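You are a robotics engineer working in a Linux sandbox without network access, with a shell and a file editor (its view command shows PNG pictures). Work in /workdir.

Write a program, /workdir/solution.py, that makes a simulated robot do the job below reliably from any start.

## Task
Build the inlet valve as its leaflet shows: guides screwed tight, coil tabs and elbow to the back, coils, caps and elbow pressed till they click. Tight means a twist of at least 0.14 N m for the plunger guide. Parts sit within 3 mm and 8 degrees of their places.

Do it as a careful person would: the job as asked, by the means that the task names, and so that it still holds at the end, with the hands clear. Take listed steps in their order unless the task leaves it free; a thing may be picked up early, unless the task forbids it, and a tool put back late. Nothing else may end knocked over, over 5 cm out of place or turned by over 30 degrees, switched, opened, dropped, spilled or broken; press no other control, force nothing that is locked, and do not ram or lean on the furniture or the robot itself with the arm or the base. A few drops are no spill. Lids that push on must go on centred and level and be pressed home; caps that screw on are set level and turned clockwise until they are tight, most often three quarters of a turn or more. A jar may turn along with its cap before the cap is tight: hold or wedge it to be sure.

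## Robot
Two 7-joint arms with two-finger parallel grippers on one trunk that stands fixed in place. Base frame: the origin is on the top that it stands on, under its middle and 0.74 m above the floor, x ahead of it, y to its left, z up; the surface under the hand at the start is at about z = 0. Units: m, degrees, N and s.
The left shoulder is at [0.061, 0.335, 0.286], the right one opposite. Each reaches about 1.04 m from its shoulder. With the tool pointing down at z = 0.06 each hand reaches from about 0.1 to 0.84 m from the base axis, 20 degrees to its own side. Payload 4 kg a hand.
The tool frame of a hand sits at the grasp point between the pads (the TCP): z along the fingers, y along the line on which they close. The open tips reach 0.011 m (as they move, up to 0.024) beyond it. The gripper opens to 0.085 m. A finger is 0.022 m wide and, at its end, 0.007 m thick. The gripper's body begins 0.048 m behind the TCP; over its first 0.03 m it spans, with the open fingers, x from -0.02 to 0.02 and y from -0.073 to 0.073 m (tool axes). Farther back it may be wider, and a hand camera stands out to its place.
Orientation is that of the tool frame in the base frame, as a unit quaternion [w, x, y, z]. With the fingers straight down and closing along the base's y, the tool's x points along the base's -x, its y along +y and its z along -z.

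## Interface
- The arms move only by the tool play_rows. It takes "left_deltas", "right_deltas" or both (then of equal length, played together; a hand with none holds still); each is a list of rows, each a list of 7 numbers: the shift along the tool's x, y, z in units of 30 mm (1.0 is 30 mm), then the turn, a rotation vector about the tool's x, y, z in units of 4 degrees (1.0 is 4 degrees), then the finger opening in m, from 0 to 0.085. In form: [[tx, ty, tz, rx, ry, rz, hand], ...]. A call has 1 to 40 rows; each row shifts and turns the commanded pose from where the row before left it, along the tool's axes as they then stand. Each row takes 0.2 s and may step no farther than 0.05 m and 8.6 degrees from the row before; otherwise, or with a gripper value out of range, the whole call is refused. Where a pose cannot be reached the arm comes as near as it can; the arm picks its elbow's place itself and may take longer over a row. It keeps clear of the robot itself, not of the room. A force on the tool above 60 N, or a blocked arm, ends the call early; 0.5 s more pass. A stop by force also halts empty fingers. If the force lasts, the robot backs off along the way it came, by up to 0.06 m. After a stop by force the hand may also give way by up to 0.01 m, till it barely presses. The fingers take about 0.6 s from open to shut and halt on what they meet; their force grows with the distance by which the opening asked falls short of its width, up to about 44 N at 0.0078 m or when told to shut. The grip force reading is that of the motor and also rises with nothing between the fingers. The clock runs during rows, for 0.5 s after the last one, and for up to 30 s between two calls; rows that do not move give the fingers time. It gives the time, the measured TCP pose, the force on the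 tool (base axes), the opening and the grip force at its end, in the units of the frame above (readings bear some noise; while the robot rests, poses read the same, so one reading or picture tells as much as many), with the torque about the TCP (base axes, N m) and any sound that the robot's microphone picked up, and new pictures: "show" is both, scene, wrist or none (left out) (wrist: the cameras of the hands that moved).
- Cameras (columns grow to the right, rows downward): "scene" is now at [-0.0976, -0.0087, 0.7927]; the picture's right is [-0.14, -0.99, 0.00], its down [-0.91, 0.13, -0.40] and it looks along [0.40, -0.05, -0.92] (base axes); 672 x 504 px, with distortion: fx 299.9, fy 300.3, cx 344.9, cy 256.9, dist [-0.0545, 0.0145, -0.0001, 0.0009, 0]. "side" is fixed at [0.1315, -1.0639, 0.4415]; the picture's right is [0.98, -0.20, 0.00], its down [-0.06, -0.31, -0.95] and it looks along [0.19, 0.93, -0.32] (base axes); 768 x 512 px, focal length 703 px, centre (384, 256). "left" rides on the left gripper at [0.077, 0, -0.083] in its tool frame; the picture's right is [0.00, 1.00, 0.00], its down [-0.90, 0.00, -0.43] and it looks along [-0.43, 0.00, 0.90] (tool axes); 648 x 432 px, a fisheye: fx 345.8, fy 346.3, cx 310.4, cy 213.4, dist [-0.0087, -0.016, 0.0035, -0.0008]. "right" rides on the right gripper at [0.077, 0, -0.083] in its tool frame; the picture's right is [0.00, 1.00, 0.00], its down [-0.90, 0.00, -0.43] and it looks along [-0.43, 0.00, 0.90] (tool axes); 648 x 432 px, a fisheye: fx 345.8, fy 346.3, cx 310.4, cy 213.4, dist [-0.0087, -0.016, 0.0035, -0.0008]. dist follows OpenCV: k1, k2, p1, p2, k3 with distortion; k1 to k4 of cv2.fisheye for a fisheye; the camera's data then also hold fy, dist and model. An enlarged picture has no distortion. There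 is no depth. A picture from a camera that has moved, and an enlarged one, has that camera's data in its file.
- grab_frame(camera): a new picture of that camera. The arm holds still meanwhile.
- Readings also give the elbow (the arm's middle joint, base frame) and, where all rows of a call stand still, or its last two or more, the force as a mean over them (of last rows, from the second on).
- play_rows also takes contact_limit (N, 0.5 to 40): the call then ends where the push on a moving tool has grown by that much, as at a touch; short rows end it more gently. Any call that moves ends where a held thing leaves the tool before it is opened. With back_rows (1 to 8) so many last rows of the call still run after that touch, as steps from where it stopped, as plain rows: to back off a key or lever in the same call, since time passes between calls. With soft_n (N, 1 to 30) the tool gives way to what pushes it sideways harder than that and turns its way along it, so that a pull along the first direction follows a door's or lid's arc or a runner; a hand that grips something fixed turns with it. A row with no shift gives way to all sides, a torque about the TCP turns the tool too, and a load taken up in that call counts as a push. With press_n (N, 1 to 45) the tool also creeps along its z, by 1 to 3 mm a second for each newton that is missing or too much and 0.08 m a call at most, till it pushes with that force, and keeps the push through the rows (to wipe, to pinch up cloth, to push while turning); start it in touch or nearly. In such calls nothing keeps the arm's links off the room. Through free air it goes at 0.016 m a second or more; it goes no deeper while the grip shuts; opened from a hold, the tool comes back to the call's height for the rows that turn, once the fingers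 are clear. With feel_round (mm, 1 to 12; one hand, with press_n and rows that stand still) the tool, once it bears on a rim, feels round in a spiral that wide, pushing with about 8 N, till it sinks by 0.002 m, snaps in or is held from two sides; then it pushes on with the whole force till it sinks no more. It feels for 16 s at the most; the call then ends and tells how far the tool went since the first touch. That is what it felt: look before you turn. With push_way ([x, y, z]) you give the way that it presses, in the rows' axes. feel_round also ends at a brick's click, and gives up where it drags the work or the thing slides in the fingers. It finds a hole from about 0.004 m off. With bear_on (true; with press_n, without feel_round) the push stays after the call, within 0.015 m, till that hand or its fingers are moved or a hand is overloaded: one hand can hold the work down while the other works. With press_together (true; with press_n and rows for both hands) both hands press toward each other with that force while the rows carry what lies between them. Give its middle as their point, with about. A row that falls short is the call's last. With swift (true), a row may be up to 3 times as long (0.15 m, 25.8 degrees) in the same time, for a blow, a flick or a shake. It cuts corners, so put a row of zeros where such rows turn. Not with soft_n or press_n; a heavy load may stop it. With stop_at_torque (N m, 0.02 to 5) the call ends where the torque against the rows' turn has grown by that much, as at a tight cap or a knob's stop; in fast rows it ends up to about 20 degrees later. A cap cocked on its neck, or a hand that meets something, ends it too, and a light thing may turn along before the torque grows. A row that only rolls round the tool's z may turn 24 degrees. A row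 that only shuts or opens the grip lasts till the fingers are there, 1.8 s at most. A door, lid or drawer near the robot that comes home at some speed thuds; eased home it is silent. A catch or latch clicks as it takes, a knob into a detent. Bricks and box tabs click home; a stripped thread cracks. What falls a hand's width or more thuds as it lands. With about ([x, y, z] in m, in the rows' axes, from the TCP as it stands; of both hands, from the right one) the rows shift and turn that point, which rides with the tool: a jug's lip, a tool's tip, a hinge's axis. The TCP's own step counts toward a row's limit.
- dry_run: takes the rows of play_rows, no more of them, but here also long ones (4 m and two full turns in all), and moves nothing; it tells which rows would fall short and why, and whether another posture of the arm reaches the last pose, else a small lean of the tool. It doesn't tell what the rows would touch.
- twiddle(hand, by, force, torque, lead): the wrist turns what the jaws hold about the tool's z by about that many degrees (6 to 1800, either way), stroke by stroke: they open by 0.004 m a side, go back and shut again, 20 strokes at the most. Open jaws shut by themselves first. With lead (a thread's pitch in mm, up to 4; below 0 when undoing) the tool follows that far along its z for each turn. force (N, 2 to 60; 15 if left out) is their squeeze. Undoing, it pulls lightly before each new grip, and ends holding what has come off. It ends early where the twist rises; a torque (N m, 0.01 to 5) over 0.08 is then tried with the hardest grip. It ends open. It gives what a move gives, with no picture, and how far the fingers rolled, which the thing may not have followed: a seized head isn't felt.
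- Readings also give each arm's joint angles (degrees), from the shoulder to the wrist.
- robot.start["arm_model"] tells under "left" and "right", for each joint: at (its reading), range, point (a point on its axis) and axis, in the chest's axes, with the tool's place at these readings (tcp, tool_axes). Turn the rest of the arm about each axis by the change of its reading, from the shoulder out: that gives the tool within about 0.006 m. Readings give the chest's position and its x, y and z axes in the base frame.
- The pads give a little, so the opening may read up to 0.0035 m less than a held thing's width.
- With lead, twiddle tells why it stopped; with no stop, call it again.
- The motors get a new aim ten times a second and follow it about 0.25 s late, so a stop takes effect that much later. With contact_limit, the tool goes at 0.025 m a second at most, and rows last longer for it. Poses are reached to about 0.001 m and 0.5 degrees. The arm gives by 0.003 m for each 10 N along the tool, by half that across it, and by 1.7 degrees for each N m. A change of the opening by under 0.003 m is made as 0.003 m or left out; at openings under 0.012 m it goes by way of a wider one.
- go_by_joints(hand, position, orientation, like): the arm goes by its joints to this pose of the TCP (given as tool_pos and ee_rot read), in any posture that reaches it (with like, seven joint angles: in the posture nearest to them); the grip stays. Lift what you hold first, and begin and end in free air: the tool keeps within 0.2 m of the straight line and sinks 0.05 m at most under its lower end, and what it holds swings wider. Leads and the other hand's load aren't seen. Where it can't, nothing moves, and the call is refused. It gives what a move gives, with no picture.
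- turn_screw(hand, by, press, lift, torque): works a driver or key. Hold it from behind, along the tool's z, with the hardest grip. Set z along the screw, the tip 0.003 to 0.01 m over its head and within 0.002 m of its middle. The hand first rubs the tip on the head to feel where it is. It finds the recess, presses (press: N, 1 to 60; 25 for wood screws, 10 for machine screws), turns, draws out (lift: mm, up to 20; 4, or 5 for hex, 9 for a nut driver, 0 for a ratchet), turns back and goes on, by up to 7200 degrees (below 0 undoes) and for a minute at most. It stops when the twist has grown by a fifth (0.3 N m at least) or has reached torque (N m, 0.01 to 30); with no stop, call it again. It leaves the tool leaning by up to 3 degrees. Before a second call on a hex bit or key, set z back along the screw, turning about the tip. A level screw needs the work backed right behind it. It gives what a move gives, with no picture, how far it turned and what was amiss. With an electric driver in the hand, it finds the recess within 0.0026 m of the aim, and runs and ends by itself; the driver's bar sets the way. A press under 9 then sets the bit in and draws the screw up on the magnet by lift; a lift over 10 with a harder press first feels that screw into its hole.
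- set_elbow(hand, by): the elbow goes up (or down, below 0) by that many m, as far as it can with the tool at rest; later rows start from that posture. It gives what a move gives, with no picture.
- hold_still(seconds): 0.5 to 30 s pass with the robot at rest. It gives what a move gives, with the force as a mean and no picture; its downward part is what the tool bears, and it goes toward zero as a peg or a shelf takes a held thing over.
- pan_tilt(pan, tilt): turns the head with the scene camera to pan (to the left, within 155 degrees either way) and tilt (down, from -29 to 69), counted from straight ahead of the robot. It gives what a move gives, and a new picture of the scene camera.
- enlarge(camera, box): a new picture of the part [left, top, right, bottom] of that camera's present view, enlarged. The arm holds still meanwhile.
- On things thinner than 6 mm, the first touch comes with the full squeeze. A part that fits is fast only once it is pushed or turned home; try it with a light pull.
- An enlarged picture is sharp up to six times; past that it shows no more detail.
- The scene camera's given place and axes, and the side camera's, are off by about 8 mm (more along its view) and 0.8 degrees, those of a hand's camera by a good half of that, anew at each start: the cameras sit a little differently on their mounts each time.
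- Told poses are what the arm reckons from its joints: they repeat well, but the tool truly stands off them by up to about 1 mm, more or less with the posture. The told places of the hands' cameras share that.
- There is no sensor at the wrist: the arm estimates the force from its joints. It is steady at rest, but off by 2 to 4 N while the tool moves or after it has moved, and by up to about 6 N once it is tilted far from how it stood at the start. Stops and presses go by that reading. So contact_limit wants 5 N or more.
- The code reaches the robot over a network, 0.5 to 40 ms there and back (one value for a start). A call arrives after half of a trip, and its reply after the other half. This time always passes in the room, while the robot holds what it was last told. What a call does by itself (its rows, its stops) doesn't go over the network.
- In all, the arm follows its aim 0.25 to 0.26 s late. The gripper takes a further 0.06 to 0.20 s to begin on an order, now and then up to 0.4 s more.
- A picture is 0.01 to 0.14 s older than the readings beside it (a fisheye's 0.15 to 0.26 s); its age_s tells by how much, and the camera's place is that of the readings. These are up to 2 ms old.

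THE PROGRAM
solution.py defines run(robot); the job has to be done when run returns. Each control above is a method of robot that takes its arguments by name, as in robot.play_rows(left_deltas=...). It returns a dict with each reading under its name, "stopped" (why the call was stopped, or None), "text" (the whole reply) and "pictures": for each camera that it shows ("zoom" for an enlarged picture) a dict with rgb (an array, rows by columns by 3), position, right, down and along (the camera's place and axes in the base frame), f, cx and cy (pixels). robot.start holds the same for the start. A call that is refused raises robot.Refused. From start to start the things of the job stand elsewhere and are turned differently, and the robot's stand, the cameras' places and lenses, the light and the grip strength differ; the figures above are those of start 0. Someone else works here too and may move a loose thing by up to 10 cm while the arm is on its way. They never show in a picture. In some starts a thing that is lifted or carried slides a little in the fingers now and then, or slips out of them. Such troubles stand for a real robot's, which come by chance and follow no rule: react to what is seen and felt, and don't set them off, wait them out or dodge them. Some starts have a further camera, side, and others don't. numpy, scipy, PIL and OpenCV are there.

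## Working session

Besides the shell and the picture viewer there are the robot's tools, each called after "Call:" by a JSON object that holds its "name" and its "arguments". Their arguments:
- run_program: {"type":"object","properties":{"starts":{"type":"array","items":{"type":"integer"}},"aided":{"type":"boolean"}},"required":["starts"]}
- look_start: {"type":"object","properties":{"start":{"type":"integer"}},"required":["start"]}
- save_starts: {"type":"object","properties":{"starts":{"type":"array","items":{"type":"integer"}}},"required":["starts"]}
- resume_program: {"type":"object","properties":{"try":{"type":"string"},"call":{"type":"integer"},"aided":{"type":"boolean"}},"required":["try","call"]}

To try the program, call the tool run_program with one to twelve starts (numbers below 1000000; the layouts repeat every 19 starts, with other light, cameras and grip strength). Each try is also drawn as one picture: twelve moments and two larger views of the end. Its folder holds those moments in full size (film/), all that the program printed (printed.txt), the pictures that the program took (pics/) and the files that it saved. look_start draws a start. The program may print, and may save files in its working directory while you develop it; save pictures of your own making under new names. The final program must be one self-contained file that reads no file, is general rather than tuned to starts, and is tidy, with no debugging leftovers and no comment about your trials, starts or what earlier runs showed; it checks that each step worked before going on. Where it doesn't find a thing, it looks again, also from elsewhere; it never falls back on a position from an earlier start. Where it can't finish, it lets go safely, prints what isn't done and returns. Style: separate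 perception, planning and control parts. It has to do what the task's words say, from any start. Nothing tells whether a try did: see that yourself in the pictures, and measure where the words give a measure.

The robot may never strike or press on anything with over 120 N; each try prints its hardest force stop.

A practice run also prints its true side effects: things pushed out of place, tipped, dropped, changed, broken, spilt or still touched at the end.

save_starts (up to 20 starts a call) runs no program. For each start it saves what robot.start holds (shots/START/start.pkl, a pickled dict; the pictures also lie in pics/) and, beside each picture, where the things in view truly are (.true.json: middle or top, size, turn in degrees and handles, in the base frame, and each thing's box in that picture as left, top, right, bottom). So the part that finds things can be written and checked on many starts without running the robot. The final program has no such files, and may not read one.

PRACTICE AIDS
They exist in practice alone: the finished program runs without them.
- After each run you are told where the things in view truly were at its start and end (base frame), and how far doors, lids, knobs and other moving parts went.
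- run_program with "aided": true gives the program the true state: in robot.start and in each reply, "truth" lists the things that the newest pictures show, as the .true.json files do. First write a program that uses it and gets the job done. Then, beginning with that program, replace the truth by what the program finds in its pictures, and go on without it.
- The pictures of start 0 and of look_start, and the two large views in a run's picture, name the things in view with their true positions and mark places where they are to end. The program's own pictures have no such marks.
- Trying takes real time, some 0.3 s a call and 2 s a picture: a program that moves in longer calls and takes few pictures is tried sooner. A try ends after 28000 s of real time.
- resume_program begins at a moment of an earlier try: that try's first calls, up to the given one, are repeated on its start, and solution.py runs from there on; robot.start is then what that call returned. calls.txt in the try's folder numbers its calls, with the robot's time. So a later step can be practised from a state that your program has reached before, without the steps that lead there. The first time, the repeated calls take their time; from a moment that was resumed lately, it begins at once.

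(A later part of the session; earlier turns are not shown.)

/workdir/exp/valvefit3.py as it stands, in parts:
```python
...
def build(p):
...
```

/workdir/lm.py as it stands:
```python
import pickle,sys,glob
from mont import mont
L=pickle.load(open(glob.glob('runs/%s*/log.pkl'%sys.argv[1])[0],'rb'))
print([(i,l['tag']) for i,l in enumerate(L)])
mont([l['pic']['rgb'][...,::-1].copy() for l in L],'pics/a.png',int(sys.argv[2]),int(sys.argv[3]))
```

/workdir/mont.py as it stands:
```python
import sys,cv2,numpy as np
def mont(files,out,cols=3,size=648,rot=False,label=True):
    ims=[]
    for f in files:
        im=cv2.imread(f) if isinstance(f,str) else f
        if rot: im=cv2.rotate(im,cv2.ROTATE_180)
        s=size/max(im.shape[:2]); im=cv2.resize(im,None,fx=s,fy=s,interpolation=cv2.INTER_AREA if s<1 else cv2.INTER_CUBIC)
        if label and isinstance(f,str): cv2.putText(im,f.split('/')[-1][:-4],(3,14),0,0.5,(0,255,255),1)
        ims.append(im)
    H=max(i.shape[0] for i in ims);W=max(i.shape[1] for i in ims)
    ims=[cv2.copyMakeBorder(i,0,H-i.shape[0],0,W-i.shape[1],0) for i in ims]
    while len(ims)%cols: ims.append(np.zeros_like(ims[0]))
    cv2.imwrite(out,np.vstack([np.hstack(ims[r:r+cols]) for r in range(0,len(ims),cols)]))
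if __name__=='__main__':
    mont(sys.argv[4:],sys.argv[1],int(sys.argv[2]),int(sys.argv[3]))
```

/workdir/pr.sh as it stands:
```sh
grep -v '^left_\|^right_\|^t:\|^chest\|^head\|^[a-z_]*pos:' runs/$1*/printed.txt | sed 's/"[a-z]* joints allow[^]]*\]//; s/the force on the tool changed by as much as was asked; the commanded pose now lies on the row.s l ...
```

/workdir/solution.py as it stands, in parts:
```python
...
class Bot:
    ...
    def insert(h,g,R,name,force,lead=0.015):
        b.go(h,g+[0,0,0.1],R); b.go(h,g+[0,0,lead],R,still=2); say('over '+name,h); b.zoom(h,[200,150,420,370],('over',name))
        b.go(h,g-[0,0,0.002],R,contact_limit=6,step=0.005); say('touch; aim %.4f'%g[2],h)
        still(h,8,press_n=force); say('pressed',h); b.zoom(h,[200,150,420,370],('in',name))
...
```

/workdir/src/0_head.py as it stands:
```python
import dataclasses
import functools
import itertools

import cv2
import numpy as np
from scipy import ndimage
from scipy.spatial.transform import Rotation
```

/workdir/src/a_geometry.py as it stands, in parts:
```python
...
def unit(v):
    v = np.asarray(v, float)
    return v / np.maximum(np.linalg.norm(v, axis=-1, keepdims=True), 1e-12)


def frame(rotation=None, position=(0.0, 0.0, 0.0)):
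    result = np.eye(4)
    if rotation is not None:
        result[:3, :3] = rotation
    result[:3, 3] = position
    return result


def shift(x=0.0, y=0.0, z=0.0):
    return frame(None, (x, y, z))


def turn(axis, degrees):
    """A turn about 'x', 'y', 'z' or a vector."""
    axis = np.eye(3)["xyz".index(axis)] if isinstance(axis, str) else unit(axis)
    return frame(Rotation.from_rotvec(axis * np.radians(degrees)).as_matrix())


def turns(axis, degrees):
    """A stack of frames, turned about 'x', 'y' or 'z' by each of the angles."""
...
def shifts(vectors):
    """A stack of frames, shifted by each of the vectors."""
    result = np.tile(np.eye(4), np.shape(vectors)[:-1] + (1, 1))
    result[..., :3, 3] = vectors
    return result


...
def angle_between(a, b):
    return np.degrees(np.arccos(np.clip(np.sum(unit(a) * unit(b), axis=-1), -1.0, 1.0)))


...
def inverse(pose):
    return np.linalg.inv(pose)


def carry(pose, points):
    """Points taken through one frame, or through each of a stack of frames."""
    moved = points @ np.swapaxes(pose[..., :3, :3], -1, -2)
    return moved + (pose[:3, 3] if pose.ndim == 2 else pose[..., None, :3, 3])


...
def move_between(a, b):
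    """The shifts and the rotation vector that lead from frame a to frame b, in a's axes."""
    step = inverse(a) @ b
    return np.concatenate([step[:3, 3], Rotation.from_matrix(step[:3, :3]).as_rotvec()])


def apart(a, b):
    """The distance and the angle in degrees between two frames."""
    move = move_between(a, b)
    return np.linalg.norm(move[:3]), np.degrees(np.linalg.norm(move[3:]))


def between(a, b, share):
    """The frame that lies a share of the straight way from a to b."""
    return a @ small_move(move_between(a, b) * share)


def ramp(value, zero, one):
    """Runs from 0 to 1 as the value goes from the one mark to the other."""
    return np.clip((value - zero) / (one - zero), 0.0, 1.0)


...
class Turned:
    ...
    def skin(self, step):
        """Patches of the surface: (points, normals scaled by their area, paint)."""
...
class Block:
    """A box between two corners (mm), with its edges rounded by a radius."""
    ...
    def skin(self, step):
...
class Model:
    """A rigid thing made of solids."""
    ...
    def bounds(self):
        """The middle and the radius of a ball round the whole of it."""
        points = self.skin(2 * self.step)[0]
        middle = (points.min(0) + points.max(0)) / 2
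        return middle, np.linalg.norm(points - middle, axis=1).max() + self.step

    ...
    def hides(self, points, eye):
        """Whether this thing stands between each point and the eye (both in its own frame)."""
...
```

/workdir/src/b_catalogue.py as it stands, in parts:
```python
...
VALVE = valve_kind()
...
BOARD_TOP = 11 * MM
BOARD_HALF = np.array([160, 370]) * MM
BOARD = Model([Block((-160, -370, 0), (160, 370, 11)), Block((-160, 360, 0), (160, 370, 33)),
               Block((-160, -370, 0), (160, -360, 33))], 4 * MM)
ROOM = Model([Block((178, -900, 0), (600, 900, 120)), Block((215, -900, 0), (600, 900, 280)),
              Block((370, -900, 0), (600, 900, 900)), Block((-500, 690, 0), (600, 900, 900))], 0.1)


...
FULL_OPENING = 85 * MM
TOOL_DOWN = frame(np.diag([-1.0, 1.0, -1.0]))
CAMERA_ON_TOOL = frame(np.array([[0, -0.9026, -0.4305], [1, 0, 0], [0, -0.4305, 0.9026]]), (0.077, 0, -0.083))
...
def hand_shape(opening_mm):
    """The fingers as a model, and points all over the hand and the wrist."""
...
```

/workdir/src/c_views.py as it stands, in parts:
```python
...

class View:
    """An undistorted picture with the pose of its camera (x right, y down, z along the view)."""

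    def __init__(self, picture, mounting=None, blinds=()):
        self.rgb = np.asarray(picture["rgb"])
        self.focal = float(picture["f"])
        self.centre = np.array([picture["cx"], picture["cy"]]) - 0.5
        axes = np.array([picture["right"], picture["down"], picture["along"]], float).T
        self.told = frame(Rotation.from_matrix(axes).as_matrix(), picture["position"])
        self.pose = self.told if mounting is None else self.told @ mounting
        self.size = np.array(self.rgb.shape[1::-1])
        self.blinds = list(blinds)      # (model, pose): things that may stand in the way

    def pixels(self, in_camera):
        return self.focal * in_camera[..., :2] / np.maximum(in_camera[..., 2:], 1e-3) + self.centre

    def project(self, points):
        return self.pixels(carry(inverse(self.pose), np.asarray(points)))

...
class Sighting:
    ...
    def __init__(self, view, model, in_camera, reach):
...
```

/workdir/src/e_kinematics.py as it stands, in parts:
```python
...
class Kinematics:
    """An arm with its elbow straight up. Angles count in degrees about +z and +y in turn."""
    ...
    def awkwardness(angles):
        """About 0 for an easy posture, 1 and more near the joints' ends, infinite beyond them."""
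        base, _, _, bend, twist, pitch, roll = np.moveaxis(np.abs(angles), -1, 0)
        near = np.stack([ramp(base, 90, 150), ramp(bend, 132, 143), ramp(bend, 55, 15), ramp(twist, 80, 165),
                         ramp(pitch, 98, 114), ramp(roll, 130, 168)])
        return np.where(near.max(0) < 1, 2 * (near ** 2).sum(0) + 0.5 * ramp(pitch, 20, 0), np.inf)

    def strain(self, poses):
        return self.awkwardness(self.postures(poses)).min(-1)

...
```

View /workdir/start0/pics/000_scene.png

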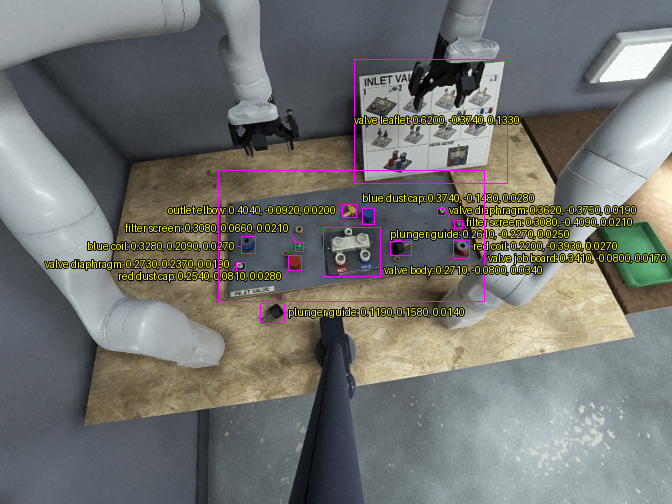

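```bash
cd /workdir; cat exp/e6.py; python3 -c "
import json
t=json.load(open('shots/0/pics/000_scene.true.json'))
for x in t['things']: print(x)
"
```

```text
def run(robot):
    b=Bot(robot)
    T=robot.start['truth']
    def near(name,p): return min([t for t in T if t['name']==name],key=lambda t:np.linalg.norm(np.array(t['centre'][:2])-p))
    V=np.array(near('valve body',(0,0))['centre'])*[1,1,0]+[0,0,0.011]
    print(near('valve body',(0,0)))
    def say(tag,h):
        r=b.r; print('##',tag,'t',r['t'],r[h+'_tool_pos'],'F',r[h+'_ft_force'],'M',r[h+'_wrist_torque'],'w',r[h+'_width'],r[h+'_grasp_force'],'stop',r['stopped'],{k:v for k,v in r.items() if not k.startswith(('left_','right_')) and k not in('t','text','pictures','truth','stopped','chest position','chest axes','head pan, tilt')})
    def tr(name):
        z=robot.grab_frame(camera='scene'); print([(t['centre'],t.get('tilt'),t.get('yaw'),t['foot_top_z']) for t in z['truth'] if t['name']==name])
    def still(h,n,**k):
        b.r=robot.play_rows(**{h+'_deltas':[[0,0,0,0,0,0,b.w[h]]]*n},**k)
    def pick(h,c,R,w,tip):
        g=np.array(c)-R[:,2]*tip
        b.grip(h,w+0.016); b.jump(h,g-R[:,2]*0.06+[0,0,0.1],R); b.go(h,g-R[:,2]*0.05,R); b.go(h,g,R,contact_limit=15); b.grip(h,0.0); say('picked',h)
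        b.go(h,g+[0,0,0.13],R); return g
    def insert(h,g,R,name,force,lead=0.015):
        b.go(h,g+[0,0,0.1],R); b.go(h,g+[0,0,lead],R,still=2); say('over '+name,h); b.zoom(h,[200,150,420,370],('over',name))
        b.go(h,g-[0,0,0.002],R,contact_limit=6,step=0.005); say('touch; aim %.4f'%g[2],h)
        still(h,8,press_n=force); say('pressed',h); print(b.r['text'][:600]); b.zoom(h,[200,150,420,370],('in',name))
    def leave(h,w):
        p,R=pose(b.r,h); b.grip(h,w+0.012); b.go(h,p-R[:,2]*0.05,R); b.zoom(h,[200,120,420,340],('left',''));  b.go(h,p-R[:,2]*0.05+[0,0,0.08],R)
    def poke(h,top,name,force):
        R=rz(180)@DOWN; g=np.array(top)+[0,0,0.0236]
        b.grip(h,0.0); b.jump(h,g+[0,0,0.08],R); b.go(h,g+[0,0,0.012],R); b.go(h,g-[0,0,0.003],R,contact_limit=6); say('poke touch; aim %.4f'%g[2],h)
        for f in force: still(h,8,press_n=f); say('poke %s %d'%(name,f),h)
        b.go(h,g+[0,0,0.1],R); tr(name)
    R0=rz(180)@DOWN
    b.jump('left',[0.4,0.3,0.26],R0)
    # elbow
    E=np.eye(4); E[:3,:3]=rz(113)@rx(-90); E[:3,3]=[0.4225,-0.0975,0.020]
    G=np.eye(4); a=np.radians(35)
    z=np.array([0,np.cos(a),-np.sin(a)]); y=np.array([1.,0,0]); x=np.cross(y,z)
    if (E[:3,:3]@x)[2]>0: x,y=-x,-y
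    G[:3,:3]=np.stack([x,y,z],1); G[:3,3]=np.array([0.0116,0,0.025])-z*0.0215+z*0.0
    W=E@G; print(W)
    pick('right',W[:3,3],W[:3,:3],0.0412,0.0)
    b.zoom('right',[200,150,420,370],('inhand','elbow'))
    F=np.eye(4); F[:3,3]=V+[0.048,0,0.025]; W=F@G
    b.jump('right',W[:3,3]+[0,0,0.1],W[:3,:3])
    b.go('right',W[:3,3]+[0,0,0.016],W[:3,:3],still=2); b.zoom('right',[200,150,420,370],('over','elbow')); tr('outlet elbow')
    b.go('right',W[:3,3],W[:3,:3],contact_limit=6,step=0.004); say('elbow touch; aim %.4f'%W[2,3],'right'); tr('outlet elbow')
    leave('right',0.041); tr('outlet elbow')
    poke('right',V+[0.048,0,0.059],'outlet elbow',(15,30,45))
    seat=V+[0.016,-0.034,0]; inlet=V+[-0.032,-0.034,0]
    c=np.array(near('valve diaphragm',(0.36,-0.37))['centre']); c[2]=0.011+0.006
    pick('right',c,R0,0.014,0.024); insert('right',seat+[0,0,0.041+0.006+0.024],R0,'diaphragm',10); leave('right',0.014); tr('valve diaphragm')
    b.jump('right',[0.4,-0.3,0.26],R0)
    c=np.array(near('steel plunger',(0.33,0.27))['centre']); c[2]=0.011+0.018
    pick('left',c,R0,0.008,0.024); insert('left',seat+[0,0,0.048+0.018+0.024],R0,'plunger',10); leave('left',0.008); tr('steel plunger')
    b.jump('left',[0.4,0.3,0.26],R0)
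    E=np.eye(4); E[:3,:3]=rz(-68)@ry(107); E[:3,3]=np.array([0.255,-0.225,0.0255])-E[:3,2]*0.029
    a=np.radians(18); z=np.array([np.cos(a),0,-np.sin(a)]); y=np.array([0,1.,0]); x=np.cross(y,z)
    if x[2]<0: x,y=-x,-y
    G[:3,:3]=np.stack([x,y,z],1); G[:3,3]=np.array([0,0,0.042])-z*0.024+z*0.003
    W=E@G; print(W)
    pick('right',W[:3,3],W[:3,:3],0.013,0.0); b.zoom('right',[170,120,450,400],('inhand','guide'))
    F=np.eye(4); F[:3,:3]=rz(80); F[:3,3]=[0.44,-0.24,0.011]; W=F@G
    b.jump('right',W[:3,3]+[0,0,0.12],W[:3,:3]); b.go('right',W[:3,3]+[0,0,0.015],W[:3,:3]); b.go('right',W[:3,3]-[0,0,0.002],W[:3,:3],contact_limit=6); say('guide down; aim %.4f'%W[2,3],'right')
    leave('right',0.013); tr('plunger guide')
    b.jump('right',[0.4,-0.25,0.2],R0); b.zoom_at('right',[0.44,-0.24,0.04],80,('stand','guide'))
    b.save()
{'name': 'valve diaphragm', 'centre': [0.273, 0.237, 0.019], 'size': [0.022, 0.022, 0.015], 'yaw': -95.0, 'tilt': 0, 'foot_top_z': [0.011, 0.026], 'box': [236, 262, 245, 270]}
{'name': 'steel plunger', 'centre': [0.16, -0.281, 0.015], 'size': [0.008, 0.008, 0.03], 'yaw': 48.0, 'tilt': 0, 'foot_top_z': [0.0, 0.03]}
{'name': 'filter screen', 'centre': [0.308, 0.066, 0.021], 'size': [0.025, 0.025, 0.02], 'yaw': -56.0, 'tilt': 0, 'foot_top_z': [0.011, 0.031], 'box': [295, 242, 303, 251]}
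{'name': 'valve diaphragm', 'centre': [0.362, -0.375, 0.019], 'size': [0.022, 0.022, 0.015], 'yaw': 84.0, 'tilt': 0, 'foot_top_z': [0.011, 0.026], 'box': [437, 208, 445, 215]}
{'name': 'steel plunger', 'centre': [0.329, 0.266, 0.026], 'size': [0.008, 0.008, 0.03], 'yaw': -127.0, 'tilt': 0, 'foot_top_z': [0.011, 0.041]}
{'name': 'filter screen', 'centre': [0.308, -0.409, 0.021], 'size': [0.025, 0.025, 0.02], 'yaw': -177.0, 'tilt': 0, 'foot_top_z': [0.011, 0.031], 'box': [454, 220, 462, 228]}
{'name': 'plunger guide', 'centre': [0.119, 0.158, 0.014], 'size': [0.036, 0.036, 0.058], 'yaw': 165.0, 'tilt': 106, 'foot_top_z': [-0.016, 0.043], 'box': [260, 303, 284, 323]}
{'name': 'red coil', 'centre': [0.22, -0.393, 0.027], 'size': [0.032, 0.047, 0.032], 'yaw': 109.0, 'tilt': 0, 'foot_top_z': [0.011, 0.043], 'box': [453, 240, 469, 258]}
{'name': 'red dust cap', 'centre': [0.254, 0.081, 0.028], 'size': [0.033, 0.033, 0.033], 'yaw': 127.0, 'tilt': 0, 'foot_top_z': [0.011, 0.044], 'box': [288, 255, 301, 270]}
{'name': 'plunger guide', 'centre': [0.261, -0.227, 0.025], 'size': [0.036, 0.036, 0.058], 'yaw': -69.0, 'tilt': 107, 'foot_top_z': [0.0, 0.051], 'box': [390, 241, 411, 255]}
{'name': 'blue coil', 'centre': [0.328, 0.209, 0.027], 'size': [0.032, 0.047, 0.032], 'yaw': 95.0, 'tilt': 0, 'foot_top_z': [0.011, 0.043], 'box': [241, 236, 255, 253]}
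{'name': 'blue dust cap', 'centre': [0.374, -0.148, 0.028], 'size': [0.033, 0.033, 0.033], 'yaw': -80.0, 'tilt': 0, 'foot_top_z': [0.011, 0.044], 'box': [362, 208, 374, 224]}
{'name': 'outlet elbow', 'centre': [0.404, -0.092, 0.02], 'size': [0.018, 0.041, 0.034], 'yaw': 104.0, 'tilt': 90, 'foot_top_z': [0.011, 0.029], 'box': [342, 204, 356, 217]}
{'name': 'valve leaflet', 'centre': [0.62, -0.374, 0.133], 'size': [0.42, 0.193, 0.265], 'yaw': -89.0, 'tilt': 0, 'foot_top_z': [0.0, 0.265], 'box': [354, 59, 507, 183]}
{'name': 'valve job board', 'centre': [0.341, -0.08, 0.017], 'size': [0.74, 0.32, 0.033], 'yaw': -90.0, 'tilt': 0, 'foot_top_z': [0.0, 0.033], 'box': [218, 170, 484, 301]}
{'name': 'valve body', 'centre': [0.271, -0.08, 0.034], 'size': [0.144, 0.132, 0.046], 'yaw': -90.0, 'tilt': 0, 'foot_top_z': [0.011, 0.057], 'box': [323, 227, 380, 276]}
```

```bash
cd /workdir; sh pr.sh 016 400 | tail -30; cat runs/016_start0/calls.txt | tail -8; python3 lm.py 016 3 500
```

```text
## touch t 413.6 [0.2873, -0.1153, 0.1319] F [-1.2, 0.3, 1.1] M [-0.06, -0.2, 0.14] w 0.0177 0.1 stop stopped in row 2 (left hand): CONTACT {, 'stopped in row 2 (left hand)': "CONTACT"}
## press 10 t 415.4 [0.2875, -0.1165, 0.1314] F [-2.1, 0.3, 9.5] M [-0.24, -0.08, 0.15] w 0.0179 0.4 stop None {}
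## press 15 t 417.1 [0.2873, -0.1181, 0.1311] F [-2.2, -1.9, 14.8] M [-0.21, -0.14, 0.17] w 0.0185 1.1 stop None {}
## press 20 t 418.8 [0.2873, -0.1222, 0.1294] F [-2.5, -6.4, 18.4] M [-0.19, -0.02, 0.23] w 0.0195 3.4 stop None {}
## press 25 t 420.5 [0.2874, -0.1243, 0.1281] F [-3.0, -7.1, 24.8] M [-0.23, 0.09, 0.25] w 0.0203 7.2 stop None {}
## press 30 t 422.2 [0.2874, -0.1244, 0.128] F [-3.8, -5.1, 30.4] M [-0.14, 0.11, 0.23] w 0.0208 7.8 stop None {}
## press 35 t 424.0 [0.2874, -0.1245, 0.1278] F [-4.6, -3.5, 35.6] M [-0.05, 0.14, 0.2] w 0.0213 8.7 stop None {}
## press 40 t 425.7 [0.2874, -0.1248, 0.1277] F [-5.1, -2.3, 39.5] M [0.04, 0.16, 0.17] w 0.0213 10.6 stop None {}
## press 45 t 427.4 [0.2874, -0.125, 0.1274] F [-6.0, -0.7, 44.8] M [0.13, 0.18, 0.15] w 0.0221 13.1 stop None {}
[([0.288, -0.122, 0.087], 0, -72.0, [0.071, 0.103])]
[[ 0.7051  0.3907  0.5917  0.3846]
 [ 0.2993 -0.9205  0.2512 -0.101 ]
 [ 0.6428  0.     -0.766   0.0334]
 [ 0.      0.      0.      1.    ]]
## picked t 447.5 [0.3572, -0.1145, 0.0693] F [-2.6, 0.3, 4.5] M [-0.25, -0.01, -0.12] w 0.0 34.1 stop None {}
[([0.404, -0.092, 0.02], 90, 104.0, [0.011, 0.029])]
215 430.6 s play_rows
216 443.2 s go_by_joints
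217 444.6 s play_rows
218 446.0 s play_rows
219 447.5 s play_rows
220 448.9 s play_rows
221 448.9 s enlarge
222 448.9 s grab_frame
[(0, ('left', '')), (1, ('coil', 'home')), (2, ('inhand', 'elbow'))]
```

```bash
cd /workdir; python3 -c "
import pickle
s=pickle.load(open('shots/0/start.pkl','rb'))
print(s.keys())
for k,v in s['pictures'].items(): print(k,{a:(b if a!='rgb' else b.shape) for a,b in v.items()})
print(s['text'][:3000])
"
```

```text
dict_keys(['stopped', 'text', 't', 'left_tool_pos', 'left_ee_rot', 'left_ft_force', 'left_wrist_torque', 'left_width', 'left_grasp_force', 'left_joint angles', 'left_elbow', 'right_tool_pos', 'right_ee_rot', 'right_ft_force', 'right_wrist_torque', 'right_width', 'right_grasp_force', 'right_joint angles', 'right_elbow', 'chest position', 'chest axes', 'head pan, tilt', 'pictures', 'arm_model'])
scene {'position': array([-0.0976, -0.0087,  0.7927]), 'right': array([-0.1374, -0.9905,  0.    ]), 'down': array([-0.9082,  0.126 , -0.3992]), 'along': array([ 0.3954, -0.0549, -0.9169]), 'f': 299.9, 'cx': 344.9, 'cy': 256.9, 'fy': 300.3, 'dist': array([-0.0545,  0.0145, -0.0001,  0.0009,  0.    ]), 'model': 'radial', 'age_s': 0.035, 'rgb': (504, 672, 3)}
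right {'position': array([ 0.374 , -0.3025,  0.4179]), 'right': array([-0.0012,  1.    ,  0.    ]), 'down': array([0.9023, 0.001 , 0.4311]), 'along': array([ 4.311e-01,  6.000e-04, -9.023e-01]), 'f': 345.8, 'cx': 310.4, 'cy': 213.4, 'fy': 346.3, 'dist': array([-0.0087, -0.016 ,  0.0035, -0.0008]), 'model': 'fisheye', 'age_s': 0.235, 'rgb': (432, 648, 3)}
left {'position': array([0.3744, 0.0879, 0.3411]), 'right': array([-9.e-04,  1.e+00, -3.e-04]), 'down': array([0.9025, 0.001 , 0.4307]), 'along': array([ 0.4307,  0.    , -0.9025]), 'f': 345.8, 'cx': 310.4, 'cy': 213.4, 'fy': 346.3, 'dist': array([-0.0087, -0.016 ,  0.0035, -0.0008]), 'model': 'fisheye', 'age_s': 0.227, 'rgb': (432, 648, 3)}
side {'position': array([ 0.1315, -1.0639,  0.4415]), 'right': array([ 0.9801, -0.1983,  0.    ]), 'down': array([-0.0635, -0.3137, -0.9474]), 'along': array([ 0.1879,  0.9286, -0.3201]), 'f': 703.4, 'cx': 384.0, 'cy': 256.0, 'age_s': 0.014, 'rgb': (512, 768, 3)}
t: 0.0
left_tool_pos: [0.4513, 0.0874, 0.2591]
left_ee_rot: [0.001, 0.0, 1.0, 0.0]
left_ft_force: [0.0, 0.0, 0.0]
left_wrist_torque: [0.0, 0.01, 0.0]
left_width: 0.0853
left_grasp_force: 0.1
left_joint angles: [13.5, 25.6, -27.5, 85.8, 12.2, 71.5, 137.5]
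left_elbow: [0.2352, 0.294, 0.6671]
right_tool_pos: [0.4518, -0.3024, 0.3339]
right_ee_rot: [0.001, 0.0, 1.0, 0.0]
right_ft_force: [-0.1, -0.1, 0.2]
right_wrist_torque: [-0.08, 0.0, 0.0]
right_width: 0.0853
right_grasp_force: 0.1
right_joint angles: [-46.4, 33.3, -85.3, 87.1, 33.2, 89.7, 141.9]
right_elbow: [0.207, -0.501, 0.6411]
chest position: [-0.0001, 0.0001, 0.2858]
chest axes: [[1.0, 0.0004, 0.0], [-0.0004, 1.0, 0.0], [0.0, 0.0, 1.0]]
head pan, tilt: [-7.9, 66.5]
```

```bash
cd /workdir; df -h . | tail -1; du -sh runs; ls runs/016_start0/pics; cat runs/016_start0/pics/*zoom*.json | head -c 900; python3 - <<'E'
from mont import mont
import glob
mont(['shots/%d/pics/000_scene.png'%i for i in (1,4,9,10,15,17)],'pics/a.png',3,600)
E
```

```text
/dev/vda        252G  1.9G   80G   3% /
348M	runs
237_scene.json
237_scene.png
240_zoom.json
240_zoom.png
255_scene.json
255_scene.png
256_zoom.json
256_zoom.png
263_zoom.json
263_zoom.png
264_scene.json
264_scene.png
{"position": [0.2148, -0.1281, 0.2764], "right": [0.006, 0.9981, 0.0608], "down": [0.9133, -0.0303, 0.4061], "along": [0.4073, 0.0532, -0.9118], "f": 934.5, "cx": 325.1, "cy": 271.9, "age_s": 0.215}{"position": [0.2104, -0.1086, 0.2612], "right": [-0.0089, 0.9996, 0.0262], "down": [0.9051, -0.003, 0.4251], "along": [0.425, 0.0275, -0.9048], "f": 1336.8, "cx": 400.9, "cy": 346.9, "age_s": 0.229}{"position": [0.3884, -0.0988, 0.2755], "right": [0.3903, -0.9207, -0.0007], "down": [-0.8891, -0.3767, -0.26], "along": [0.2392, 0.1022, -0.9656], "f": 668.7, "cx": 324.9, "cy": 206.6, "age_s": 0.207}
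```

View /workdir/pics/a.png

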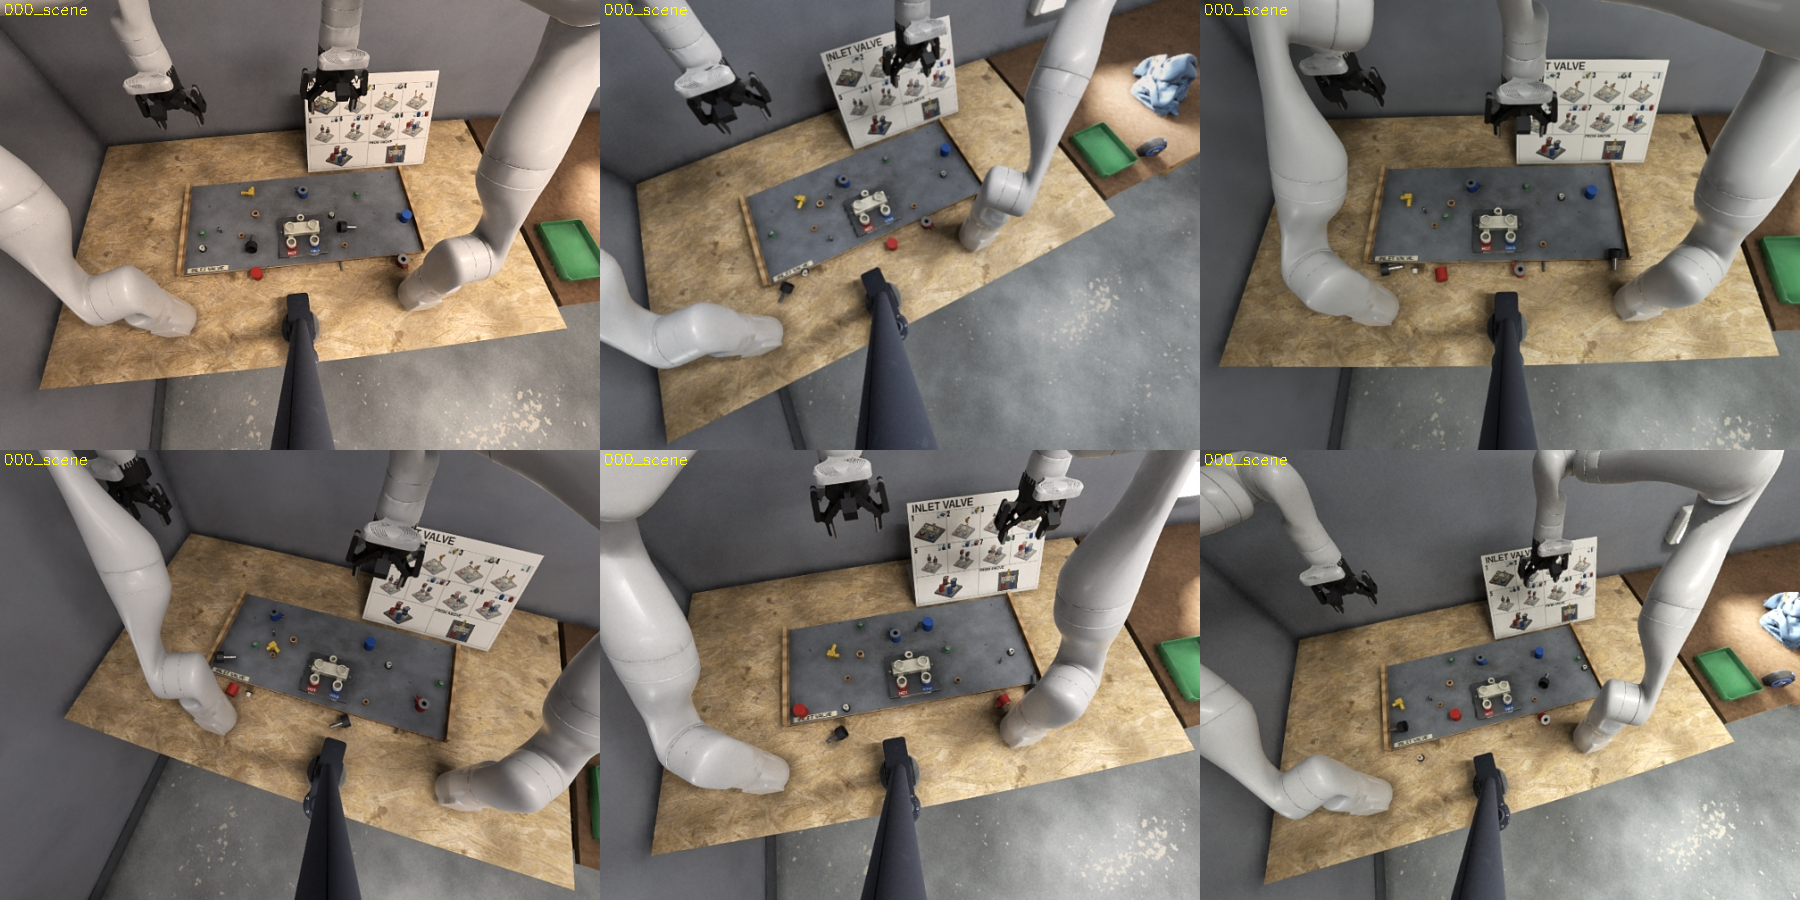

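```bash
cd /workdir; mkdir -p dev; python3 - <<'E'
import re
p='src/c_views.py'; s=open(p).read()
old=s[s.index('    def __init__(self, picture, mounting=None'):s.index('    def pixels(self')]
new='''    def __init__(self, picture, tool=None, mounting=None):
        self.rgb = np.asarray(picture["rgb"])
        self.size = np.array(self.rgb.shape[1::-1])
        self.focal = float(picture["f"])
        self.centre = np.array([picture["cx"], picture["cy"]]) - 0.5
        self.told = camera_frame(picture)
        self.tool = tool
        self.pose = self.told if mounting is None else self.mounted(mounting)
        self.blinds = []        # (model, pose) of the things that may stand in the way

    def mounted(self, mounting):
        """The pose of the view if its hand camera sits by so much off its nominal place."""
        camera = self.tool @ CAMERA_ON_TOOL
        return camera @ mounting @ inverse(camera) @ self.told

'''
s=s.replace(old,new)
s=s.replace('''class View:
''','''def camera_frame(picture):
    axes = np.array([picture["right"], picture["down"], picture["along"]], float).T
    return frame(Rotation.from_matrix(axes).as_matrix(), picture["position"])


class View:
''')
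open(p,'w').write('\n\n'+s.lstrip('\n'))
E
cat > src/d_finding.py <<'E'


def find_board(view):
    """The rough pose of the board, a grey rectangle with wood round it, or None."""
    cell, rim = 5 * MM, 40 * MM
    xs, ys = np.arange(-0.1, 0.8, cell), np.arange(-0.8, 0.8, cell)
    best, best_score = None, 0.3
    tones = np.log(view.rgb.astype(np.float32) + 10)
    warmth = cv2.GaussianBlur(tones[..., 0] - tones[..., 2], (0, 0), 1.5)
    inner, outer = (np.rint(2 * (BOARD_HALF[::-1] + extra) / cell).astype(int) // 2 * 2 + 1 for extra in (0, rim))
    for yaw in range(-12, 13, 2):
        grid = carry(turn("z", yaw), np.stack(np.broadcast_arrays(xs[:, None], ys, BOARD_TOP), -1))
        seen = cv2.remap(warmth, view.project(grid).astype(np.float32), None, cv2.INTER_LINEAR)
        wood = ramp(seen, *np.percentile(seen, (35, 75))).astype(np.float32)
        inside, whole = (cv2.boxFilter(wood, -1, tuple(size), normalize=False) for size in (inner, outer))
        score = (whole - inside) / (outer.prod() - inner.prod()) - 2 * inside / inner.prod()
        where = np.unravel_index(score.argmax(), score.shape)
        if score[where] > best_score:
            best, best_score = shift(*grid[where][:2]) @ turn("z", yaw), score[where]
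    return best
E
cat > build.sh <<'E'
#!/bin/sh
# build.sh            -> solution.py (final form)
# build.sh dev/x.py   -> solution.py with the dev file(s) appended
cd /workdir
cat src/0_head.py src/[a-z]_*.py > lib.py
cat lib.py "$@" > solution.py
python3 -c "import ast;ast.parse(open('solution.py').read())" && wc -l solution.py
E
sh build.sh; cat > dev/t_board.py <<'E'
import sys,pickle,json; sys.path.insert(0,'.')
from lib import *
import time
for i in range(19):
    s=pickle.load(open(f'shots/{i}/start.pkl','rb')); T=json.load(open(f'shots/{i}/pics/000_scene.true.json'))['things']
    b=[t for t in T if 'board' in t['name']][0]
    t0=time.time(); p=find_board(View(s['pictures']['scene']))
    print(i,None if p is None else (np.round((p[:2,3]-b['centre'][:2])*1000),round(np.degrees(np.arctan2(p[1,0],p[0,0])))),b['yaw'],round(time.time()-t0,2))
E
python3 dev/t_board.py
```

```text
686 solution.py
0 (array([-21.,  25.]), 0) -90.0 0.04
1 (array([-6., 15.]), 0) -90.0 0.04
2 (array([ -4., -27.]), -2) -90.0 0.04
3 (array([ 4., -5.]), 0) -90.0 0.04
4 (array([4., 5.]), 0) -90.0 0.04
5 (array([-11.,  30.]), 0) -90.0 0.04
6 (array([ -1., -22.]), -2) -90.0 0.04
7 (array([-6., 20.]), 0) -90.0 0.04
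8 (array([-6., 20.]), 0) -90.0 0.04
9 (array([-6.,  5.]), 0) -90.0 0.04
10 (array([16., -7.]), -2) -90.0 0.04
11 (array([ -4., -17.]), -2) -90.0 0.04
12 (array([ -1., -10.]), 0) -90.0 0.04
13 (array([-1.,  5.]), 0) -90.0 0.04
14 (array([ 4., 40.]), 0) -90.0 0.04
15 (array([-6.,  0.]), 0) -90.0 0.05
16 (array([ 14., -20.]), 0) -90.0 0.04
17 (array([-1., 20.]), 0) -90.0 0.05
18 (array([-11.,  14.]), -2) -90.0 0.04
```

```bash
cd /workdir; cat > src/f_planning.py <<'E'


@dataclasses.dataclass(eq=False)
class Grasp:
    """A pinch: the tool's pose in the part's frame, the width pinched and the opening to come with."""

    grip: np.ndarray
    width: float
    opening: float = 0.0


def hand_points(opening, load=None):
    """Points all over the hand, and over the part that it carries (a Thing in the tool frame)."""
    points = hand_shape(round(opening / MM))[1]
    if load is None:
        return points
    return np.vstack([points, carry(load.pose, load.kind.model.skin(3 * MM)[0])])


def clearance(poses, points, obstacles, enough=20 * MM):
    """For each pose of the points, the least distance to any (model, pose), up to what is enough."""
    spots = carry(poses, points)
    gaps = np.full(spots.shape[:-1], enough)
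    for model, pose in obstacles:
        middle, radius = model.bounds
        near = np.sum((spots - carry(pose, middle)) ** 2, axis=-1) < (radius + enough) ** 2
        if near.any():
            gaps[near] = np.minimum(gaps[near], model.distance(carry(inverse(pose), spots[near])))
    return gaps.min(-1)


def sight_line(tool):
    """Where the hand camera is, for one tool pose or a stack of them."""
    return (tool @ CAMERA_ON_TOOL)[..., :3, 3]


def vantages(arm, bench, target, distance, slant, seen_from=(), size=20 * MM):
    """Tool poses, best first, from which the hand camera sees the target beside the fingers.

    slant is the wanted angle between the line of sight and the vertical; seen_from lists the
    places of earlier views, which the new one should differ from.
    """
    spot = carry(CAMERA_ON_TOOL, distance * turn("x", 12)[:3, 2])
    own_slant = angle_between(spot - CAMERA_ON_TOOL[:3, 3], UP)
    headings, slants = np.meshgrid(np.arange(0, 360, 15), slant + np.array([-14, 0, 14]))
    poses = (shifts(target) @ turns("z", headings.ravel()) @ turns("y", own_slant - slants.ravel()) @ TOOL_DOWN
             @ shifts(-spot))
    eyes = sight_line(poses)
    cost = arm.kinematics.strain(poses) + np.abs(slants.ravel() - slant) / 20
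    cost += angle_between(poses[:, :3, 0], arm.pose[:3, 0]) / 200
    for eye in seen_from:
        cost += 3 * ramp(angle_between(eyes - target, eye - target), 40, 0)
    tried = np.argsort(cost)[:30]
    tried = tried[np.isfinite(cost[tried])]
    tried = tried[clearance(poses[tried], hand_points(arm.opening, arm.load), bench.obstacles()) > 12 * MM]
    around = target + size * np.vstack([np.eye(3), -np.eye(3)[:2], np.zeros(3)]) / 2
    for model, pose in bench.blinds(target, size):
        local = inverse(pose)
        cost[tried] += [2 * model.hides(carry(local, around), carry(local, eye)).mean() for eye in eyes[tried]]
    return poses[tried[np.argsort(cost[tried])]]


def route(arm, bench, goal):
    """The legs of a way to the goal: straight if that is short and free, else up, across and down."""
    start, obstacles = arm.pose, bench.obstacles()
    points = hand_points(arm.opening, arm.load)
    way = np.array(arm.kinematics.way(start, arm.joints, goal))
    margin = min(12 * MM, clearance(np.array([start, goal]), points, obstacles).min() - 1 * MM)
    lowest = carry(way, points)[..., 2].min(1)
    for floor in (-np.inf, *np.arange(0.06, 0.34, 0.04)):
        across = shifts(np.maximum(floor - lowest, 0)[:, None] * UP) @ way
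        rise = shift(z=max(floor - carry(start, points)[:, 2].min(), 0)) @ start
        if clearance(np.array(stepped([rise, *across], 15 * MM, 8)), points, obstacles).min() >= margin:
            return [[rise], list(across), [goal]]
    raise Setback("no free way for the hand")


def stepped(poses, stride, swing):
    """The poses after the first, with enough more between them to keep each step small."""
    result = []
    for a, b in zip(poses, poses[1:]):
        distance, angle = apart(a, b)
        count = max(1, int(np.ceil(max(distance / stride, angle / swing))))
        result += [between(a, b, (i + 1) / count) for i in range(count)]
    return result
E
cat > src/d_bench.py <<'E'


class Setback(Exception):
    """Something did not go as planned, so things have to be looked at anew."""


@dataclasses.dataclass(eq=False)
class Thing:
    kind: Kind
    pose: np.ndarray
    support: float = 0.0        # how well the pictures bore it out

    @property
    def middle(self):
        return carry(self.pose, self.kind.model.bounds[0])

    @property
    def radius(self):
        return self.kind.model.bounds[1]

    @property
    def tilt(self):
        return angle_between(self.pose[:3, 2], UP)


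class Bench:
    """What is known of the board, the valve and the loose things round it."""

    def __init__(self, board):
        self.board = board
        self.valve = None
        self.loose = []

    def ground(self, points):
        """The height of the board or the table under each point."""
        on_board = np.all(np.abs(carry(inverse(self.board), points)[..., :2]) <= BOARD_HALF, axis=-1)
        return self.board[2, 3] + BOARD_TOP * on_board

    def things(self, without=None):
        return [thing for thing in (self.valve, *self.loose) if thing is not None and thing is not without]

    def obstacles(self, without=None):
        return [(BOARD, self.board), (ROOM, self.board), (ROBOT, np.eye(4)),
                *((thing.kind.model, thing.pose) for thing in self.things(without))]

    def blinds(self, target, size, without=None):
        """The things that are near enough to hide a target, other than the target itself."""
        return [(thing.kind.model, thing.pose) for thing in self.things(without)
                if size / 4 < np.linalg.norm(thing.middle - target) < size + thing.radius + 50 * MM]
E
cat > src/g_control.py <<'E'


# ======================================================================================
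# Control: moving an arm, gripping and taking pictures
# ======================================================================================

class Arm:
    """One arm with its hand and camera. Both arms share the dict of the latest readings."""

    def __init__(self, robot, side, readings):
        self.robot, self.side, self.readings = robot, side, readings
        chest = frame(np.array(readings["chest axes"]).T, readings["chest position"])
        self.kinematics = Kinematics(robot.start["arm_model"][side], chest)
        self.lens = robot.start["pictures"][side]
        self.mounting = np.eye(4)
        self.opening = FULL_OPENING
        self.load = None        # the Thing in the fingers, with its pose in the tool frame

    def call(self, control, **arguments):
        try:
            reply = getattr(self.robot, control)(**arguments)
        except self.robot.Refused as refusal:
            raise Setback(f"{control} was refused: {refusal}") from None
        self.readings.update(reply)
        return reply

    def reading(self, name):
        return np.array(self.readings[f"{self.side}_{name}"])

    @property
    def pose(self):
        return frame(Rotation.from_quat(np.roll(self.reading("ee_rot"), -1)).as_matrix(), self.reading("tool_pos"))

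    @property
    def joints(self):
        return self.reading("joint angles")

    def play(self, moves, **options):
        """Plays steps (three shifts and a rotation vector each) until they end or a call stops."""
        scale = np.repeat([30 * MM, np.radians(4)], 3)
        rows = [[*map(float, move / scale), float(self.opening)] for move in moves]
        for first in range(0, len(rows), 40):
            reply = self.call("play_rows", **{f"{self.side}_deltas": rows[first:first + 40]}, **options)
            if reply["stopped"]:
                break
        return reply

    def follow(self, poses, stride=45 * MM, **options):
        way = [self.pose] + stepped([self.pose, *poses], stride, 8)
        return self.play([move_between(a, b) for a, b in zip(way, way[1:])] + [np.zeros(6)], **options)

    def stay(self, rows, **options):
        return self.play(np.zeros((rows, 6)), **options)

    def is_at(self, pose, distance=3 * MM, angle=2.0):
        return np.all(np.less(apart(self.pose, pose), (distance, angle)))

    def travel(self, bench, goal):
        """Goes to a pose in free air."""
        for leg in route(self, bench, goal):
            if len(leg) > 1 or not self.is_at(leg[0], 1 * MM, 0.5):
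                stopped = self.follow(leg)["stopped"]
                if stopped:
                    raise Setback(f"the {self.side} arm was stopped on its way: {stopped}")
            if not self.is_at(leg[-1], 8 * MM, 4):
                self.unwind(leg[-1])

    def unwind(self, goal):
        """Goes by the joints, to a posture with the elbow up and room in the wrist."""
        postures = self.kinematics.postures(goal)
        like = postures[np.argmin(self.kinematics.awkwardness(postures))] * self.kinematics.signs
        self.call("go_by_joints", hand=self.side, position=goal[:3, 3].tolist(), like=like.tolist(),
                  orientation=np.roll(Rotation.from_matrix(goal[:3, :3]).as_quat(), 1).tolist())
        if not self.is_at(goal, 8 * MM, 4):
            raise Setback(f"the {self.side} arm fell short of its goal")

    def grip(self, opening):
        self.opening = float(np.clip(opening, 0, FULL_OPENING))
        self.stay(3)
        return self.reading("width")

    def picture(self, target, radius):
        """An enlarged view of a ball round the target."""
        sight = carry(inverse(self.pose @ CAMERA_ON_TOOL @ self.mounting), target)
        focal, size = self.lens["f"], np.array(self.lens["rgb"].shape[1::-1])
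        middle = (self.lens["cx"], self.lens["cy"]) + focal * unit(sight[:2]) * np.radians(angle_between(sight, UP))
        half = int(np.clip(focal * np.arctan(radius / np.linalg.norm(sight)), 54, size.min() / 2 - 1))
        middle = np.clip(np.rint(middle), half, size - half).astype(int)
        reply = self.call("enlarge", camera=self.side, box=[*map(int, middle - half), *map(int, middle + half)])
        return View(reply["pictures"]["zoom"], self.pose, self.mounting)
E
python3 - <<'E'
p='/workdir/src/b_catalogue.py'; s=open(p).read()
s=s.replace('''              Block((370, -900, 0), (600, 900, 900)), Block((-500, 690, 0), (600, 900, 900))], 0.1)
''','''              Block((370, -900, 0), (600, 900, 900)), Block((-500, 690, 0), (600, 900, 900)),
              Block((-500, -900, -200), (600, 900, 0))], 0.1)

# The robot's fixed parts, in the base frame: the head's pole and the arms' feet.
ROBOT = Model([Block((-50, -50, 0), (85, 50, 60), rounding=10), Block((-50, -40, 0), (40, 40, 900), rounding=30),
               *(Block((12, y - 48, -50), (108, y + 48, 340), rounding=47) for y in (-330, 330))], 0.05)
''')
open(p,'w').write(s)
E
cat > dev/rec.py <<'E'


# ---- development only ----
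import pickle, time
np.set_printoptions(precision=4, suppress=True, linewidth=170)
LOG = []
def pack(rgb): return cv2.imencode('.png', np.ascontiguousarray(rgb))[1].tobytes()
def keep(arm, view, tag):
    v = dict(view.__dict__); v['rgb'] = pack(view.rgb); v['blinds'] = []
    LOG.append(dict(tag=tag, side=arm.side, view=v, truth=arm.readings.get('truth'), joints=arm.joints, opening=arm.opening))
def save(): pickle.dump(LOG, open('log.pkl', 'wb'))
E
cat > dev/collect.py <<'E'
def run(robot):
    readings = dict(robot.start)
    arms = {s: Arm(robot, s, readings) for s in ('left', 'right')}
    bench = Bench(find_board(View(robot.start['pictures']['scene'])))
    truth = robot.start['truth']
    LOG.append(dict(tag='start', truth=truth, board=bench.board))
    valve = [t for t in truth if t['name'] == 'valve body'][0]
    bench.valve = Thing(VALVE, shift(valve['centre'][0], valve['centre'][1], 0.011))
    park = {s: shift(0.33, k * 0.47, 0.30) @ TOOL_DOWN for s, k in (('left', 1), ('right', -1))}
    try:
        for s in sorted(arms, key=lambda s: -abs(arms[s].pose[1, 3])): arms[s].travel(bench, park[s])
        for s, ys in (('left', (0.3, 0.1)), ('right', (-0.3, -0.1))):
            arm = arms[s]
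            for x, y in ((-0.17, ys[0]), (0.05, ys[0]), (0.05, ys[1]), (-0.17, ys[1])):
                target = carry(bench.board, np.array([x, y, 0.015]))
                arm.travel(bench, vantages(arm, bench, target, 0.33, 10)[0])
                keep(arm, arm.picture(target, 0.14), 'tile'); print(s, 'tile', readings['t'], arm.joints)
            eyes = []
            for slant in (15, 35, 35):
                target = bench.valve.middle
                arm.travel(bench, vantages(arm, bench, target, 0.24, slant, eyes)[0])
                v = arm.picture(target, 0.085); eyes.append(v.pose[:3, 3]); keep(arm, v, 'valve'); print(s, 'valve', readings['t'], arm.joints)
            for t in truth:
                c = np.array(t['centre'])
                if t['name'].startswith('valve ') and 'diaph' not in t['name'] or (c[1] > valve['centre'][1]) != (s == 'left'): continue
                if t['tilt'] == 0 and 'plunger' not in t['name']: continue
                eyes = []
                for slant in (25, 35):
                    arm.travel(bench, vantages(arm, bench, c, 0.2, slant, eyes)[0])
                    v = arm.picture(c, 0.04); eyes.append(v.pose[:3, 3]); keep(arm, v, ('part', t['name'], t['centre'])); print(s, t['name'], readings['t'], arm.joints)
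            arm.travel(bench, park[s])
    finally:
        save()
E
sh build.sh dev/rec.py dev/collect.py
```

```text
959 solution.py
```

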